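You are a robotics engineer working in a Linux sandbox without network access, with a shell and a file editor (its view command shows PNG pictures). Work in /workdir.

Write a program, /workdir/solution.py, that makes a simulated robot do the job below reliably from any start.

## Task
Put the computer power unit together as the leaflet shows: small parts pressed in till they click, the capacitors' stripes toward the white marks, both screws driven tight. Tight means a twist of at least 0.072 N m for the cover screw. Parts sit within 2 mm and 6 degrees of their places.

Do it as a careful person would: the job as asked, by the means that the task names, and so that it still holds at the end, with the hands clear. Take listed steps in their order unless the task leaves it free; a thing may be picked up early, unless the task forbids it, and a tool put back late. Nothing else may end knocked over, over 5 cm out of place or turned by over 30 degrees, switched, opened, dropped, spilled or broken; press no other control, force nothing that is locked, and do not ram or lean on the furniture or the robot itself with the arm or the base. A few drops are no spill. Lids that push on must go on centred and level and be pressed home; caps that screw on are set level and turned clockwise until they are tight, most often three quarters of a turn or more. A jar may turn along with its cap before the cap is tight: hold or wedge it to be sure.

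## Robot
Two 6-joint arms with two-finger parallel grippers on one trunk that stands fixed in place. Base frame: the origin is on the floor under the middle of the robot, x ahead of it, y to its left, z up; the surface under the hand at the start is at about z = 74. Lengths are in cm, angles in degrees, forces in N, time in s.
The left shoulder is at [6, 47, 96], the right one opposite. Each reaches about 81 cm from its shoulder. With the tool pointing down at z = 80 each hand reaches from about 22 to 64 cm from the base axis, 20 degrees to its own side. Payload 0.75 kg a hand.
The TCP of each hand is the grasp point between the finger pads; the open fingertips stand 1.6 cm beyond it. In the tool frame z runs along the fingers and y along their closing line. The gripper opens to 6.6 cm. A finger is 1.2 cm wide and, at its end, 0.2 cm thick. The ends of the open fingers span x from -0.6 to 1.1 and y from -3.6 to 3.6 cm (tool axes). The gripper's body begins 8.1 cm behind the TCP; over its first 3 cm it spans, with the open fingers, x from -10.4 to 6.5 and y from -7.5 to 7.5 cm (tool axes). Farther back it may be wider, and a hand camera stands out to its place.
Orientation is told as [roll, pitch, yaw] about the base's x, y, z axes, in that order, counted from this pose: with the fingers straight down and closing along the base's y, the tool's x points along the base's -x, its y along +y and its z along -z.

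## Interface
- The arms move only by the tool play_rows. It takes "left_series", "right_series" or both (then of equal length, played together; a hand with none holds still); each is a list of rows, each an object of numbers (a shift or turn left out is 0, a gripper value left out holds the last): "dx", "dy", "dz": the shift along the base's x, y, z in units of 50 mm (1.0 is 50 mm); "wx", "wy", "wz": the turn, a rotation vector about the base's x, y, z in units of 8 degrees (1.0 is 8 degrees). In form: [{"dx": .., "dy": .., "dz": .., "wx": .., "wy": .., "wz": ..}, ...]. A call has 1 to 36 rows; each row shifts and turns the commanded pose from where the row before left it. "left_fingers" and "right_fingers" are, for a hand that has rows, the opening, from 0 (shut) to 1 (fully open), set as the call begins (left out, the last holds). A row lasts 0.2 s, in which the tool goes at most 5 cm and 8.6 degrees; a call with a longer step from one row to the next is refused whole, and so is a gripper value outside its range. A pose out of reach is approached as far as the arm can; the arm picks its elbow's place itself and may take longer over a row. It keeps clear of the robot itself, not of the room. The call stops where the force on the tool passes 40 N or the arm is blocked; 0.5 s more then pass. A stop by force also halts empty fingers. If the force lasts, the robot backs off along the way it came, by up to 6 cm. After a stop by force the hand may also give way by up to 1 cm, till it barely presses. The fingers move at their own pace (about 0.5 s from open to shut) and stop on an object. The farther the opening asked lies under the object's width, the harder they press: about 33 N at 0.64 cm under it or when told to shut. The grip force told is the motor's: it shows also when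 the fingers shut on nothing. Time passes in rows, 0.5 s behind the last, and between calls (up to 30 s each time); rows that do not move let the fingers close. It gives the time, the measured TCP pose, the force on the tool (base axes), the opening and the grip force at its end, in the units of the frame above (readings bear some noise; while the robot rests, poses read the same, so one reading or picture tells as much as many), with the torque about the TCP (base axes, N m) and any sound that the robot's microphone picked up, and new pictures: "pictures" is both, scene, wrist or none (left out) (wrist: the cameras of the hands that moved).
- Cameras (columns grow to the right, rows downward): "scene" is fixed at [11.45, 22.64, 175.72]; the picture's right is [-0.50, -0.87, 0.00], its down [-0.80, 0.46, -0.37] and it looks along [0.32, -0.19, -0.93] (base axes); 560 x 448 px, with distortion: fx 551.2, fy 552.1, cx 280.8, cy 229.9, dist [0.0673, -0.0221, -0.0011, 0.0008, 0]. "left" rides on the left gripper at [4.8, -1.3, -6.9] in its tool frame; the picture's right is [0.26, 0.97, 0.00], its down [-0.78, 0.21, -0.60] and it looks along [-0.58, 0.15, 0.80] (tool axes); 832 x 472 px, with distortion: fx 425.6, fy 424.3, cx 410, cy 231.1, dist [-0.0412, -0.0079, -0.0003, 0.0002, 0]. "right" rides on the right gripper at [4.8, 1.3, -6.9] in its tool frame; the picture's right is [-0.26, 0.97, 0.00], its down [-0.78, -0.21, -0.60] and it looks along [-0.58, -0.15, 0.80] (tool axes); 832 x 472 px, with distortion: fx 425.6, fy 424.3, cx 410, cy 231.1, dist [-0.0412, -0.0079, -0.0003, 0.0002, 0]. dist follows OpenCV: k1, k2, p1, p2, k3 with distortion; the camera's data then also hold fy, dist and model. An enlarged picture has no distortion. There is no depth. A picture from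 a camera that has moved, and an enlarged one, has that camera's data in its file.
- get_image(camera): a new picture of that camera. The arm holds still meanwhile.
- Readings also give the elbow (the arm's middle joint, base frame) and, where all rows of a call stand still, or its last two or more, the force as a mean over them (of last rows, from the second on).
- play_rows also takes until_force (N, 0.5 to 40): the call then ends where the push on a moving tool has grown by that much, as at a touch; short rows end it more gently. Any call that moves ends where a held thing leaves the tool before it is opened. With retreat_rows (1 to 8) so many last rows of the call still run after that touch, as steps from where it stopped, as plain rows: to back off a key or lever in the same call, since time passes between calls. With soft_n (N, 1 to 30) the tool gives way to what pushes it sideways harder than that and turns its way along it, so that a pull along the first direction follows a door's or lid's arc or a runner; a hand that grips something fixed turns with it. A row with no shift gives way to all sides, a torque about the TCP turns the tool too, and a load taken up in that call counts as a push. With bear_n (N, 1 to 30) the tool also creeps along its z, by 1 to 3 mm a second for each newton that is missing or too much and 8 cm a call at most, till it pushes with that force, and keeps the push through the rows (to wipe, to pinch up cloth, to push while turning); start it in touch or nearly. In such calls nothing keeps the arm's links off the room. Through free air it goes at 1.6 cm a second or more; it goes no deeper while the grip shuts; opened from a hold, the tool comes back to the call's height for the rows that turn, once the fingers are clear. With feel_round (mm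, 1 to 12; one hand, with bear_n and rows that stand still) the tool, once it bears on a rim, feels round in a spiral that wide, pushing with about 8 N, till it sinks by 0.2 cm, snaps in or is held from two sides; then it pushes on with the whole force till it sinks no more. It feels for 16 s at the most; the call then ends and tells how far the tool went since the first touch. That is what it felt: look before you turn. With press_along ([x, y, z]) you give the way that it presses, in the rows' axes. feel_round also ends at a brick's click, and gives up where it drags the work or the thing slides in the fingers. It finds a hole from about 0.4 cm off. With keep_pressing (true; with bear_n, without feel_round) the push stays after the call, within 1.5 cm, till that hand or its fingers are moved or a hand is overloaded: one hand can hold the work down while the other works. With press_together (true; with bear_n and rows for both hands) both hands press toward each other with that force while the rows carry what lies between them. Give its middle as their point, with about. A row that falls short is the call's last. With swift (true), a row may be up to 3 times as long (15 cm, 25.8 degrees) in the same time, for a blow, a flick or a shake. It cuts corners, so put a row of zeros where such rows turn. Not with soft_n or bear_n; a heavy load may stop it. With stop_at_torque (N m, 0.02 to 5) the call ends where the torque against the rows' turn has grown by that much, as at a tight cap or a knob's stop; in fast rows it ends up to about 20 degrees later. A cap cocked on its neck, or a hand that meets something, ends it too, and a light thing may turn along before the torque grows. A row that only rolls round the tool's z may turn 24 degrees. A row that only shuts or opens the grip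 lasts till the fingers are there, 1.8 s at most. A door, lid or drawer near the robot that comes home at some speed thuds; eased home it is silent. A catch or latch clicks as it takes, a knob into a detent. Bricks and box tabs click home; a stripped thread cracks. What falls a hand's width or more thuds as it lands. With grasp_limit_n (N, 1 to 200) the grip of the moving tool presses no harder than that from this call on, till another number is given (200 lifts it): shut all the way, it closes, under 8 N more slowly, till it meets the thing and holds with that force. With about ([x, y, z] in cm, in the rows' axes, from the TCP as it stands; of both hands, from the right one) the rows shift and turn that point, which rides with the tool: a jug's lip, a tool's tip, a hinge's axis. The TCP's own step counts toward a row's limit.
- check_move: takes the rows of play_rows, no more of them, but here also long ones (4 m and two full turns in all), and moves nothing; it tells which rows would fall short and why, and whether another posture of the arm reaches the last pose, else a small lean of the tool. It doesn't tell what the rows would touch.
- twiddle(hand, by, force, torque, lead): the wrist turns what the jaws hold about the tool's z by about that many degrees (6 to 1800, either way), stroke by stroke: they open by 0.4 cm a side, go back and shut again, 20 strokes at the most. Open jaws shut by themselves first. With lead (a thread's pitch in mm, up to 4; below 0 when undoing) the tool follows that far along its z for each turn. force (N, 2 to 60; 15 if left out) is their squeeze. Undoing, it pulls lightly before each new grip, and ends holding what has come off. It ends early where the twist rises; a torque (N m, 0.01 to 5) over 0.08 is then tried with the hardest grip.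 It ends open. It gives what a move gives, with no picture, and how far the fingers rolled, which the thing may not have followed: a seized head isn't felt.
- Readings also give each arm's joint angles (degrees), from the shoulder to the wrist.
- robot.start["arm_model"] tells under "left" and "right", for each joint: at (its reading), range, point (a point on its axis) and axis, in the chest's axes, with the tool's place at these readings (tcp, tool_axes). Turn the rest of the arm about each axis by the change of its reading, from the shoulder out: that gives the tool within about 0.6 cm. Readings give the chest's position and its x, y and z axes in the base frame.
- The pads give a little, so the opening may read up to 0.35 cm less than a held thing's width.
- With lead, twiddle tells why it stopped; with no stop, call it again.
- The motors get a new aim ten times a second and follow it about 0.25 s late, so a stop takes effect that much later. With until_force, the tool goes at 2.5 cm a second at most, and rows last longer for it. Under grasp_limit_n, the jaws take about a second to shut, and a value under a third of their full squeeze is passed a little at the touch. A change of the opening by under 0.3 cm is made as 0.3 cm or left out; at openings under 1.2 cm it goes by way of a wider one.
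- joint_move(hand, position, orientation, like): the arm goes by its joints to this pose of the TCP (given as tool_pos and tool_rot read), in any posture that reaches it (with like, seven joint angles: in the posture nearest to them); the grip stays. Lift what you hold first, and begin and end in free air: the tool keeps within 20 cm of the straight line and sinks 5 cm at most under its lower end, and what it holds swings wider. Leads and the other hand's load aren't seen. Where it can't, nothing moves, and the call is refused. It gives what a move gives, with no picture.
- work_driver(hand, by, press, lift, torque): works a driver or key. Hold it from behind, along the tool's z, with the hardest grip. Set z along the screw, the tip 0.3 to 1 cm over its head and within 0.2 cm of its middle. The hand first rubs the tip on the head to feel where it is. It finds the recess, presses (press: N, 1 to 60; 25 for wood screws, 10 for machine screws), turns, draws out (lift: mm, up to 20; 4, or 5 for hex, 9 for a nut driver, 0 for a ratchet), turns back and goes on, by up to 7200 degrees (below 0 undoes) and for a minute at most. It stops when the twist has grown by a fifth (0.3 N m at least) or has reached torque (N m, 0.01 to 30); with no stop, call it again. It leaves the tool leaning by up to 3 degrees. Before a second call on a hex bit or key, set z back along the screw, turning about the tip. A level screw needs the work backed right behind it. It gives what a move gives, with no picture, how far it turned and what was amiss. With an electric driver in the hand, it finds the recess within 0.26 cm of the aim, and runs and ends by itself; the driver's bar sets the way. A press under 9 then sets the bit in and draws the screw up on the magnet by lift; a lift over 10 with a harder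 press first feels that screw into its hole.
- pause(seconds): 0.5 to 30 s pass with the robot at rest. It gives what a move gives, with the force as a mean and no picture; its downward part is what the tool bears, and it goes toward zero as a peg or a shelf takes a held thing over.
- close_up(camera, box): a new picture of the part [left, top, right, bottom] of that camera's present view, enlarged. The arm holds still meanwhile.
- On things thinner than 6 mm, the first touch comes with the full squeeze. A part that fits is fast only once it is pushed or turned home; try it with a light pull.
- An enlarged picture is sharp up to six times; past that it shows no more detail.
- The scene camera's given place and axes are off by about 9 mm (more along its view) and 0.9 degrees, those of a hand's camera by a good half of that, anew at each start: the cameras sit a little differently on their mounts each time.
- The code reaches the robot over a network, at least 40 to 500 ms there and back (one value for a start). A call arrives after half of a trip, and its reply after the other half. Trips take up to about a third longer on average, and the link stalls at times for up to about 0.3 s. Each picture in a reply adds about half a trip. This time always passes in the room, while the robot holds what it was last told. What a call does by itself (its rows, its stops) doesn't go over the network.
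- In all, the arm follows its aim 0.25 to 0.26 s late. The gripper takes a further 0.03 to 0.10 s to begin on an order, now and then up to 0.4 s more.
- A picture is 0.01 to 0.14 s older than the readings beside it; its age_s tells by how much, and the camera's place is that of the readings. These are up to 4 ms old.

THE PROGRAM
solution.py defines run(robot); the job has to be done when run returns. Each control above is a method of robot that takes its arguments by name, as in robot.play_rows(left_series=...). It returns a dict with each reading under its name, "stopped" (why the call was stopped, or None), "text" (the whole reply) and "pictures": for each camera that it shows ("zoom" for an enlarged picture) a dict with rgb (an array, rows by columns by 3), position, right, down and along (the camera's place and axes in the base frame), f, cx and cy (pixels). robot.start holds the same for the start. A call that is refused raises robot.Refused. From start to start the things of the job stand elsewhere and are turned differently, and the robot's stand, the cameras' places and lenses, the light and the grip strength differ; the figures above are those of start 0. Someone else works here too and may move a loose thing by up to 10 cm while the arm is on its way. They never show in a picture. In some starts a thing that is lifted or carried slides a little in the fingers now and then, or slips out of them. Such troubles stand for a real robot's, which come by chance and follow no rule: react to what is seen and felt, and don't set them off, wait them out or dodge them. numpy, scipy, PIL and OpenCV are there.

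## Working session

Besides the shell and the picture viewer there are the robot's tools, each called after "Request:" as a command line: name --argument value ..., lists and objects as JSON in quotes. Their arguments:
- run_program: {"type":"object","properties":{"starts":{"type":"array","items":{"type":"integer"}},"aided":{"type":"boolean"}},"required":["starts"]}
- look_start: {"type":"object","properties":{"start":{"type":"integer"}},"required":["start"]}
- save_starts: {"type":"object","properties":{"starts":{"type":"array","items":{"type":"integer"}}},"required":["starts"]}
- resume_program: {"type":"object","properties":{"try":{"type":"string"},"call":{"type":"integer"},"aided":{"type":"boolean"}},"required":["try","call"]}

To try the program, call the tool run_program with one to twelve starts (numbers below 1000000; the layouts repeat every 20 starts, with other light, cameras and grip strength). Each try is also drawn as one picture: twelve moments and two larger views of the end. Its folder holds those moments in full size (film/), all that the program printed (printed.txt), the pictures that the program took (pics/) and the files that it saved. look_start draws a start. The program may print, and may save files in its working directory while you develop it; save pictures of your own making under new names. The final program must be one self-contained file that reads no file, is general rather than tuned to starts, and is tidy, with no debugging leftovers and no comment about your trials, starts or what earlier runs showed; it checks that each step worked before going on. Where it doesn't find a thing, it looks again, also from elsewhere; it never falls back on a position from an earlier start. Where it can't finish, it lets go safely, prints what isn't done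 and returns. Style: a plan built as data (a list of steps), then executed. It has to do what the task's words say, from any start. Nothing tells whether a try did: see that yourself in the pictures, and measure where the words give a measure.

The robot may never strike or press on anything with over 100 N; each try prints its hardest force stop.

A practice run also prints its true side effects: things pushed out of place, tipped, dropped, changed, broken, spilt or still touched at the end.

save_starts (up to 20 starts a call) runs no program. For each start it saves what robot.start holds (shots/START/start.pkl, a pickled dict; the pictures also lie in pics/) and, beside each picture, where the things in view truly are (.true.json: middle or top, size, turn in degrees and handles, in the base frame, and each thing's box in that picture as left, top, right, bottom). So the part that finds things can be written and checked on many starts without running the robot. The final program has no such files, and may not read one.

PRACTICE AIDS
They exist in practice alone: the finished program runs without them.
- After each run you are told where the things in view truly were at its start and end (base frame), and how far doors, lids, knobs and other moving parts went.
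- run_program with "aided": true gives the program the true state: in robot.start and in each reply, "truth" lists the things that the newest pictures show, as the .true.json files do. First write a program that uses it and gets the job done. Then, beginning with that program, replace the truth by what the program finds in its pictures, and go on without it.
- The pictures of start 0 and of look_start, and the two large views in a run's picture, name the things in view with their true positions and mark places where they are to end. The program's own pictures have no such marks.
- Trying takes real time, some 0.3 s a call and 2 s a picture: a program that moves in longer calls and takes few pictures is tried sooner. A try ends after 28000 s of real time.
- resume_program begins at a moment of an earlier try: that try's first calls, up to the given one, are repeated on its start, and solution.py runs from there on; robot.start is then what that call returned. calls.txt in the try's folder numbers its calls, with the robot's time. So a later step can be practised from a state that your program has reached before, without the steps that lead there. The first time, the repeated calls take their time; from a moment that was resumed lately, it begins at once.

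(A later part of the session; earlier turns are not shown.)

```bash
cd /workdir && wc -l src/*.py dev/*.py && ls runs
```

```text
   127 src/a_geom.py
   110 src/b_mesh.py
   174 src/c_models.py
   361 src/d_vision.py
   156 src/e_arm.py
   151 src/f_terrain.py
   179 src/g_scene.py
   204 src/h_search.py
   116 src/i_grasp.py
   345 src/j_skills.py
   165 dev/c_models_0.py
   173 dev/c_models_1.py
    68 dev/collect1.py
    30 dev/collect2.py
    19 dev/data1.py
    35 dev/devlib.py
    34 dev/env.py
    12 dev/fits006.py
    20 dev/hooks.py
    15 dev/leads.py
     8 dev/mk.py
    28 dev/off.py
    21 dev/ortho.py
     5 dev/pl.py
    37 dev/plansim.py
    17 dev/plot.py
    58 dev/pnp0.py
    18 dev/rec.py
     3 dev/state.py
    84 dev/tune.py
    34 dev/x1.py
    12 dev/x10.py
    22 dev/x11.py
    20 dev/x12.py
    23 dev/x2.py
    55 dev/x3.py
    36 dev/x4.py
    29 dev/x5.py
    28 dev/x6.py
    22 dev/x7.py
    21 dev/x8.py
    27 dev/x9.py
  3102 total
002_start1
003_start1
004_start1
005_start1
006_start1
007_start1
007_start5
008_start1
008_start5
009_start1
010_start1
011_start1
012_start0
013_start11
013_start14
013_start17
013_start2
013_start3
013_start5
014_start0
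015_start0
016_start0
017_start0
018_start0
019_start0
020_start0
021_start0
022_start0
```

```bash
cd /workdir && cat src/a_geom.py src/b_mesh.py src/c_models.py
```

```text
import math

import cv2
import numpy as np
from scipy.spatial.transform import Rotation

# ---------------------------------------------------------------- geometry
# Lengths are in cm and angles in degrees; a pose is a 4 x 4 matrix.

X, Y, Z = np.eye(3)


def turn(vector):
    """Rotation matrix of a rotation vector."""
    return cv2.Rodrigues(np.radians(np.asarray(vector, float)))[0]


def turn_vector(matrix):
    return Rotation.from_matrix(matrix[:3, :3]).as_rotvec(degrees=True)


def pose(position=(0, 0, 0), rotation=None):
    result = np.eye(4)
    result[:3, 3] = position
    if rotation is not None:
        result[:3, :3] = rotation
    return result


def inverse(p):
    return pose(-p[:3, :3].T @ p[:3, 3], p[:3, :3].T)


def carry(p, points):
    return np.asarray(points, float) @ p[:3, :3].T + p[:3, 3]


def shifted(p, shift):
    return pose(p[:3, 3] + shift, p[:3, :3])


def nudged(p, step):
    """The pose shifted by step[:3] and turned about its own origin by step[3:]."""
    return pose(p[:3, 3] + step[:3], turn(step[3:]) @ p[:3, :3])


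def gap(a, b):
    """The step that takes pose a to pose b."""
    return np.r_[b[:3, 3] - a[:3, 3], turn_vector(b[:3, :3] @ a[:3, :3].T)]


def norm(vector):
    return float(np.linalg.norm(vector))


def unit(vector):
    return np.asarray(vector, float) / max(norm(vector), 1e-12)


def wrapped(angle):
    return (angle + 180.0) % 360.0 - 180.0


def heading(vector):
    return math.degrees(math.atan2(vector[1], vector[0]))


DOWN = turn(180 * Y)


def tool_rotation(yaw, lean=0.0, roll=0.0):
    """Fingers down, turned by yaw; a lean over 0 lowers the camera's side."""
    return turn(yaw * Z) @ turn(-lean * Y) @ turn(roll * X) @ DOWN


# ---------------------------------------------------------------- kinematics

UPPER_ARM, UPPER_ARM_BEND, FOREARM, HAND = 30.585, 11.227, 30.0, 19.97
JOINT_LOW = np.array([-175.0, -104.0, 2.0, -175.0, -105.0, -175.0])
JOINT_HIGH = np.array([175.0, 70.0, 178.0, 175.0, 126.0, 175.0])


class Kinematics:
    """Joint angles to tool pose and back, for one arm."""

    def __init__(self, shoulder, sense):
        self.shoulder = np.asarray(shoulder, float)
        self.sense = sense

    def chain(self, q):
        """The tool pose, and the point and axis of each joint."""
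        s = self.sense
        base = turn(s * q[0] * Z)
        elbow = self.shoulder + UPPER_ARM * base @ turn((q[1] + UPPER_ARM_BEND) * Y)[:, 2]
        fore = base @ turn((q[1] + q[2]) * Y) @ turn(s * q[3] * Z)
        wrist = elbow + FOREARM * fore[:, 2]
        tool = fore @ turn(q[4] * Y) @ turn(s * q[5] * Z)
        points = np.array([self.shoulder, self.shoulder, elbow, wrist, wrist, wrist])
        axes = np.array([s * Z, base[:, 1], base[:, 1], s * fore[:, 2], fore[:, 1], s * tool[:, 2]])
        return pose(wrist + HAND * tool[:, 2], tool), points, axes

    def forward(self, q):
        return self.chain(q)[0]

    def jacobian(self, q):
        tool, points, axes = self.chain(q)
        return np.vstack([np.radians(np.cross(axes, tool[:3, 3] - points)).T, axes.T])

    def backward(self, tools):
        """Joint angles with the elbow up for a pose or a stack of poses; NaN where out of reach."""
        wrist = tools[..., :3, 3] - HAND * tools[..., :3, 2] - self.shoulder
        reach = np.linalg.norm(wrist, axis=-1)
        reach = np.where((reach > 8.0) & (reach < UPPER_ARM + FOREARM), reach, np.nan)
        swing = np.arctan2(wrist[..., 1], wrist[..., 0])
        slope = np.arccos(wrist[..., 2] / reach)
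        upper = slope - np.arccos((UPPER_ARM**2 + reach**2 - FOREARM**2) / (2 * UPPER_ARM * reach))
        lower = slope + np.arccos((FOREARM**2 + reach**2 - UPPER_ARM**2) / (2 * FOREARM * reach))
        outward = np.stack([np.cos(swing), np.sin(swing), 0 * swing], -1)
        along = outward * np.sin(lower)[..., None] + Z * np.cos(lower)[..., None]
        across = np.cross(Z, outward)
        rest = np.stack([np.cross(across, along), across, along], -2) @ tools[..., :3, :3]
        bend = np.arccos(np.clip(rest[..., 2, 2], -1, 1))
        twist = np.arctan2(rest[..., 1, 2], rest[..., 0, 2])
        roll = np.arctan2(rest[..., 2, 1], -rest[..., 2, 0])
        upper = upper - np.radians(UPPER_ARM_BEND)
        s = self.sense
        return np.degrees(np.stack([s * swing, upper, lower - upper, s * twist, bend, s * roll], -1))
from scipy.spatial import ConvexHull

# ---------------------------------------------------------------- shapes
# A solid is (vertices, triangles, paint). A paint is a colour and whether it
# looks alike in every light, which bare metal does not.

PAINTS = {
    'brown': (100, 79, 66, True), 'grey': (160, 160, 160, True), 'black': (30, 30, 31, True),
    'slate': (62, 62, 66, True), 'ochre': (160, 115, 45, True), 'yellow': (205, 170, 30, True),
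    'ivory': (205, 200, 182, True), 'white': (215, 215, 215, True), 'blue': (34, 46, 88, True),
    'green': (40, 95, 50, True), 'orange': (215, 105, 45, True), 'red': (170, 35, 30, True),
    'copper': (145, 114, 42, True), 'line': (135, 115, 98, True), 'table': (140, 140, 138, False),
    'steel': (150, 150, 150, False), 'brass': (170, 125, 40, False), 'hole': (60, 55, 50, False),
    'silver': (150, 145, 140, False), 'zinc': (112, 108, 104, False), 'label': (125, 122, 115, False),
}


def hull(points, paint):
    points = np.asarray(points, float)
    shell = ConvexHull(points)
    faces = shell.simplices.copy()
    a, b, c = (points[faces[:, k]] for k in range(3))
    inward = np.einsum('ij,ij->i', np.cross(b - a, c - a), shell.equations[:, :3]) < 0
    faces[inward] = faces[inward, ::-1]
    return [(points, faces, paint)]


def corners(xs, ys, zs):
    return np.array([(x, y, z) for x in xs for y in ys for z in zs], float)


CUBE_FACES = hull(corners((0, 1), (0, 1), (0, 1)), None)[0][1]


def box(xs, ys, zs, paint):
    return [(corners(xs, ys, zs), CUBE_FACES, paint)]


def rounded_box(xs, ys, zs, radius, paint):
    spans = np.array([xs, ys, zs], float)
    core = corners(*(spans + [radius, -radius]))
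    fan = np.array([X, Y, Z, unit(X + Y), unit(X + Z), unit(Y + Z), unit(X + Y + Z)])
    return hull(np.vstack([c + radius * fan * s for c, s in zip(core, corners(*[(-1, 1)] * 3))]), paint)


def lathe(profile, paint, at=(0, 0, 0), sides=24):
    """A turned shape; its (radius, z) profile runs outward along the bottom, then up."""
    angles = np.arange(sides) * 2 * np.pi / sides
    points = np.array([(r * np.cos(a), r * np.sin(a), z) for r, z in profile for a in angles])
    faces = []
    for level in range(len(profile) - 1):
        for k in range(sides):
            a, b = level * sides + k, level * sides + (k + 1) % sides
            if profile[level][0] > 0:
                faces.append((a, b, b + sides))
            if profile[level + 1][0] > 0:
                faces.append((a, b + sides, a + sides))
    return [(points + at, np.array(faces), paint)]


def post(x, y, radius, zs, paint, sides=24):
    return lathe([(0, zs[0]), (radius, zs[0]), (radius, zs[1]), (0, zs[1])], paint, (x, y, 0), sides)


def patch(points, paint):
    """A flat convex mark, seen from the side on which its points run anticlockwise."""
    return [(np.asarray(points, float), np.array([(0, k, k + 1) for k in range(1, len(points) - 1)]), paint)]


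def sheet_at(xs, ys, z, paint):
    return patch(corners(xs, ys, [z])[[0, 2, 3, 1]], paint)


def dot(x, y, z, radius, paint):
    angles = np.arange(20) * np.pi / 10
    return patch(np.c_[x + radius * np.cos(angles), y + radius * np.sin(angles), np.full(20, z)], paint)


def placed(solids, position=(0, 0, 0), rotation=(0, 0, 0)):
    where = pose(position, turn(rotation))
    return [(carry(where, points), faces, paint) for points, faces, paint in solids]


def twice(solids):
    """The solids, and a copy turned half round the z axis."""
    return solids + placed(solids, rotation=180 * Z)


class Mesh:
    """Solids joined into arrays, with the two faces that meet at each edge."""

    def __init__(self, solids):
        starts = np.cumsum([0] + [len(s[0]) for s in solids])
        self.points = np.vstack([s[0] for s in solids])
        self.faces = np.vstack([s[1] + start for s, start in zip(solids, starts)])
        self.paint = np.concatenate([[list(PAINTS).index(s[2])] * len(s[1]) for s in solids])
        a, b, c = (self.points[self.faces[:, k]] for k in range(3))
        normals = np.cross(b - a, c - a)
        self.normals = normals / np.maximum(np.linalg.norm(normals, axis=1, keepdims=True), 1e-12)
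        pairs = np.sort(np.vstack([self.faces[:, [0, 1]], self.faces[:, [1, 2]], self.faces[:, [2, 0]]]), axis=1)
        owners = np.tile(np.arange(len(self.faces)), 3)
        edges, first, counts = np.unique(pairs, axis=0, return_index=True, return_counts=True)
        last = len(pairs) - 1 - np.unique(pairs[::-1], axis=0, return_index=True)[1]
        sides = np.c_[owners[first], owners[last]]
        flatness = np.einsum('ij,ij->i', self.normals[sides[:, 0]], self.normals[sides[:, 1]])
        keep = (counts == 1) | (flatness < 0.9999)
        self.edges, self.sides = edges[keep], sides[keep]
        self.sharp = ((counts == 1) | (flatness < 0.66))[keep]
        self.middle = (self.points.min(0) + self.points.max(0)) / 2
        self.radius = float(np.linalg.norm(self.points - self.middle, axis=1).max())
# ---------------------------------------------------------------- the kit
# The world's origin is the middle of the work board's top, with x away from the
# robot. Each part is drawn as it stands in the finished unit.


BOARD_HOLES = [(-5.61, 4.05), (-5.61, -4.05), (1.83, 4.05), (5.61, -4.05)]
BOARD_SEAT = (0, 0.64, 1.06)
RINGS = [(4.35, 2.67), (4.35, -0.84)]
CHOKE_SOCKET = (-0.57, 2.96)
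CARD_SLOT = (-3.38, -0.93)
FUSE_CLIPS = (-5.29, 1.37)
SCREW_HOLE = (-4.81, 6.43)
SPARE_RINGS = [(-5.99, 13.96), (-5.99, 19.97)]
SPARE_SOCKET = (-6.0, 26.5)
SCREW_STANDS = [(-9.01, -13.5), (-9.01, -18.5)]
DRIVER_STAND = (-9.03, -30.99)
FAN_SLOT = (-2.21, -5.99)


def flared_ring(at, foot, top, height, paint):
    """A ring; foot and top give its inner and outer radius."""
    return lathe([(foot[1], 0), (top[1], height), (top[0], height), (foot[0], 0)], paint, (*at, 0))


def tray(at, levels, paint):
    """An oblong socket; levels give half sizes and height, up the outside and down the inside."""
    points = np.array([(sx * a, sy * b, z) for a, b, z in levels for sx, sy in ((1, -1), (1, 1), (-1, 1), (-1, -1))])
    faces = [(len(points) - 4, len(points) - 3, len(points) - 2), (len(points) - 4, len(points) - 2, len(points) - 1)]
    for a in range(len(points) - 4):
        b = a // 4 * 4 + (a + 1) % 4
        faces += [(a, b, b + 4), (a, b + 4, a + 4)]
    return [(points + (*at, 0), np.array(faces), paint)]


def leaf(half_width, levels, paint):
    """A bent strip; levels give its inner x, outer x and height."""
    return [solid for low, high in zip(levels, levels[1:]) for solid in
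            hull([(x, y, level[2]) for level in (low, high) for x in level[:2] for y in (-half_width, half_width)], paint)]


def mirrored(solids):
    return [(points * (1, -1, 1), faces[:, ::-1], paint) for points, faces, paint in solids]


def bench_solids():
    solids = box((-15, 15), (-38, 38), (-1.15, 0), 'brown')
    solids += twice(sheet_at((14.16, 14.25), (-36, 36), 0.01, 'line'))
    solids += twice(sheet_at((-13, 13), (37.15, 37.25), 0.01, 'line'))
    fence = box((7.37, 8.07), (-7.57, 7.57), (0, 0.54), 'grey')
    fence += box((-8.08, 8.08), (7.62, 8.32), (0, 0.47), 'grey')
    solids += placed(twice(fence), (1, 0, 0))
    for at in SPARE_RINGS:
        solids += flared_ring(at, (1.16, 1.35), (1.3, 1.43), 0.4, 'grey')
    solids += tray(SPARE_SOCKET, [(1.46, 1.07, 0), (1.47, 1.08, 0.68), (1.47, 1.08, 0.68), (1.22, 0.78, 0.22)], 'grey')
    bracket = box((4.07, 4.38), (0.52, 1.63), (0, 0.78), 'grey') + box((3.26, 4.38), (1.33, 1.63), (0, 0.78), 'grey')
    solids += placed(twice(bracket + mirrored(bracket)), (6.03, 27.99, 0))
    for at in SCREW_STANDS:
        solids += flared_ring(at, (0.22, 0.51), (0.22, 0.66), 0.64, 'grey')
    solids += flared_ring(DRIVER_STAND, (0.59, 1.29), (0.76, 1.3), 7.54, 'grey')
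    clip = twice(leaf(0.25, [(0.39, 0.52, 0), (0.39, 0.52, 1.11), (0.45, 0.55, 1.36)], 'steel'))
    stop = leaf(0.31, [(1.72, 1.82, 0), (1.72, 1.82, 1.24), (1.75, 1.85, 1.37)], 'steel')
    solids += placed(twice(placed(clip, (0, 1.3, 0)) + placed(stop, rotation=90 * Z)), (-11.49, 17, 0))
    wall = leaf(1.42, [(0.36, 0.59, 0), (0.36, 0.59, 1.88)], 'grey')
    stop = leaf(0.43, [(1.74, 1.97, 0), (1.74, 1.97, 0.75)], 'grey')
    return solids + placed(twice(wall + placed(stop, rotation=90 * Z)), (-11.51, 26.51, 0))


def case_solids():
    solids = box((-7.21, 7.21), (-7.3, 7.3), (0, 0.19), 'steel')
    outline = [(6.94, 0), (6.94, 7.72), (6.61, 8.31)]
    solids += twice(hull([(s * x, y, z) for x, z in outline for s in (-1, 1) for y in (7.29, 7.51)], 'steel'))
    solids += sheet_at((-6.52, 6.52), (-4.26, 5.53), 0.27, 'ivory')
    for x, y in BOARD_HOLES:
        peg = [(0.46, 0.32), (0.46, 0.92), (0.2, 0.92), (0.2, 1.52), (0.08, 1.87), (0, 1.87)]
        solids += lathe(peg, 'white', (x, y + BOARD_SEAT[1], 0), 12)
    tab = placed(box((-0.9, 0.9), (-0.91, 0.82), (-0.200, 0), 'steel') + dot(0, 0, 0.01, 0.27, 'hole'), (0, 0, 8.29))
    solids += twice(placed(tab, (*SCREW_HOLE, 0)))
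    guide = placed(leaf(1.38, [(4.11, 4.32, 0.14), (4.11, 4.32, 4.43), (4.2, 4.38, 4.92)], 'black'), (0, -0.01, 0))
    lip = leaf(0.53, [(1.44, 1.62, 0.23), (1.44, 1.62, 4.57), (1.5, 1.64, 4.97)], 'black')
    guide += placed(lip, (3.83, 0, 0), 90 * Z)
    solids += placed(guide + [(p * (-1, 1, 1), f[:, ::-1], c) for p, f, c in guide], (*FAN_SLOT, 0))
    solids += rounded_box((3.04, 6.2), (-7.75, -5.6), (2.04, 4.4), 0.19, 'black')
    return solids + box((3.84, 5.38), (-7.8, -7.53), (5.37, 6.38), 'red')


def board_solids():
    solids = box((-6.15, 6.15), (-4.6, 4.6), (-0.26, 0), 'ochre')
    for x, y in BOARD_HOLES:
        solids += dot(x, y, 0.01, 0.24, 'hole')
    for x, y in RINGS:
        solids += patch([(x - 1.33, y, 0.01), (x - 2.18, y + 0.75, 0.01), (x - 2.18, y - 0.75, 0.01)], 'white')
        solids += flared_ring((x, y), (1.19, 1.32), (1.24, 1.36), 0.47, 'black')
    solids += tray(CHOKE_SOCKET, [(1.38, 0.91, 0), (1.41, 1.01, 0.63), (1.41, 0.9, 0.63), (1.18, 0.76, 0.06)], 'ivory')
    solids += tray(CARD_SLOT, [(0.39, 1.77, 0), (0.42, 1.92, 0.71), (0.42, 1.92, 0.71), (0.13, 1.72, 0.05)], 'ivory')
    clip = twice(leaf(0.25, [(0.38, 0.51, 0), (0.38, 0.51, 1.12), (0.44, 0.53, 1.32)], 'brass'))
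    stop = leaf(0.3, [(1.71, 1.81, 0), (1.71, 1.81, 1.0), (1.74, 1.83, 1.24)], 'brass')
    solids += placed(twice(placed(clip, (0, 1.3, 0)) + placed(stop, rotation=90 * Z)), (*FUSE_CLIPS, 0))
    solids += rounded_box((-1.55, 1.37), (-1.75, 0.47), (0.53, 3.93), 0.150, 'yellow')
    solids += rounded_box((-1.22, 0.98), (-2.12, 0.83), (0.24, 3.86), 0.100, 'slate')
    solids += box((-1.36, 1.16), (-2.13, 0.76), (0, 0.42), 'black')
    solids += box((-4.57, 4.66), (-3.83, -3.55), (0, 4.22), 'steel')
    for x in np.linspace(-4.48, 4.58, 12):
        solids += box((x - 0.090, x + 0.090), (-4.54, -3.86), (0, 4.2), 'steel')
    for x in (-1.21, 1.22):
        solids += box((x - 0.48, x + 0.48), (-3.51, -3.18), (0.31, 2.01), 'black')
    for x, y in ((-5.29, -1.84), (-4.99, -2.84)):
        solids += post(x, y, 0.35, (0, 0.82), 'blue', 16) + dot(x, y, 1.12, 0.38, 'silver')
    return solids


def fuse_solids():
    end = post(0, 0, 0.32, (0.98, 1.71), 'steel', 16)
    solids = post(0, 0, 0.31, (-0.98, 0.98), 'ivory', 16) + end + placed(end, rotation=180 * X)
    return placed(solids, rotation=90 * X)


def choke_solids():
    angles = np.linspace(-np.pi, np.pi, 11)
    ring = lathe([(0.88 + 0.48 * np.cos(a), 0.53 * np.sin(a)) for a in angles], 'copper', sides=20)
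    return box((-1.1, 1.1), (-0.71, 0.71), (0, 0.6), 'black') + placed(ring, (0, 0, 1.95), 90 * X)


def card_solids():
    solids = box((-0.09, 0.09), (-1.8, 1.8), (0.61, 4.63), 'green') + box((-0.09, 0.09), (-1.76, 1.76), (0, 0.61), 'brass')
    for y in (-0.8, 0.8):
        for z in (1.88, 3.7):
            solids += box((-0.26, 0.26), (y - 0.49, y + 0.49), (z - 0.39, z + 0.39), 'black')
    return solids


def capacitor_solids():
    profile = [(0, 0), (0.99, 0), (1.08, 0.1), (1.08, 3.89), (1.03, 3.99), (0, 3.99)]
    arc = [turn(angle * Z) @ -X for angle in np.linspace(-23.5, 23.5, 5)]
    stripe = [radius * way + z * Z for way in arc for radius, z in ((1.09, 0.3), (1.09, 4.0), (0.76, 0.3), (0.76, 4.0))]
    return lathe(profile, 'blue', sides=32) + dot(0, 0, 4.01, 0.79, 'silver') + hull(stripe, 'grey')


def fan_solids():
    outline = [(sx * (3.61 + 0.38 * np.cos(a)), y, 4.02 + sz * (3.61 + 0.38 * np.sin(a)))
               for sx in (-1, 1) for sz in (-1, 1) for a in np.linspace(0, np.pi / 2, 5) for y in (-1.26, 1.26)]
    return hull(outline, 'black') + placed(dot(0, 0, 1.31, 1.26, 'orange'), (0, 0, 4.09), -90 * X)


def cover_solids():
    solids = placed(box((-7.19, 7.19), (-7.81, 7.81), (-0.150, 0), 'slate') + twice(dot(*SCREW_HOLE, 0.01, 0.3, 'hole')), (0, 0, 7.76))
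    side = box((7.09, 7.21), (-7.5, 7.5), (0, 7.700), 'slate')
    side += patch([(7.250, -5.03, 1.45), (7.250, 5.03, 1.45), (7.250, 5.03, 6.48), (7.250, -5.03, 6.48)], 'label')
    for y in np.linspace(-3.26, 3.26, 12):
        solids += sheet_at((-1.46, 1.46), (y - 0.130, y + 0.130), 9.260, 'black')
    return solids + twice(side) + rounded_box((-2.08, 2.08), (-4.16, 4.16), (7.600, 9.250), 0.150, 'slate')


def screw_solids():
    return lathe([(0, 0), (0.19, 0), (0.23, 0.06), (0.23, 1.18), (0.44, 1.18), (0.44, 1.46), (0.34, 1.56), (0, 1.56)], 'zinc')


def driver_solids():
    solids = lathe([(0, 0), (0.29, 0.8), (0.29, 10.16)], 'steel', sides=12)
    solids += lathe([(0, 10.28), (0.94, 10.28), (1.32, 10.93), (1.19, 12.69)], 'orange')
    solids += lathe([(1.16, 12.67), (1.37, 13.17), (1.67, 15.29), (1.67, 18.63)], 'black')
    return solids + lathe([(1.65, 18.61), (1.76, 19.11), (1.49, 19.93), (0.97, 20.39), (0, 20.65)], 'orange')


def finger_solids():
    """The finger on the tool's +y side, with its tip on the plane y = 0."""
    tip = [(-0.2, 0, 1.600), (0.800, 0, 1.600), (-0.2, 0.16, 1.600), (0.800, 0.16, 1.600)]
    root = [(-2.01, 0.5, -3.600), (2.01, 0.49, -3.600)]
    root += [(-1.900, 2.300, -3.600), (1.82, 2.48, -3.600)]
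    return hull(tip + root, 'black')


def knuckle_solids():
    root = corners((-2.000, 2.000), (0.500, 2.400), [-3.600])
    return hull(np.vstack([root, corners((-2.800, 2.800), (0.550, 3.200), (-7, -4.500))]), 'black')
```

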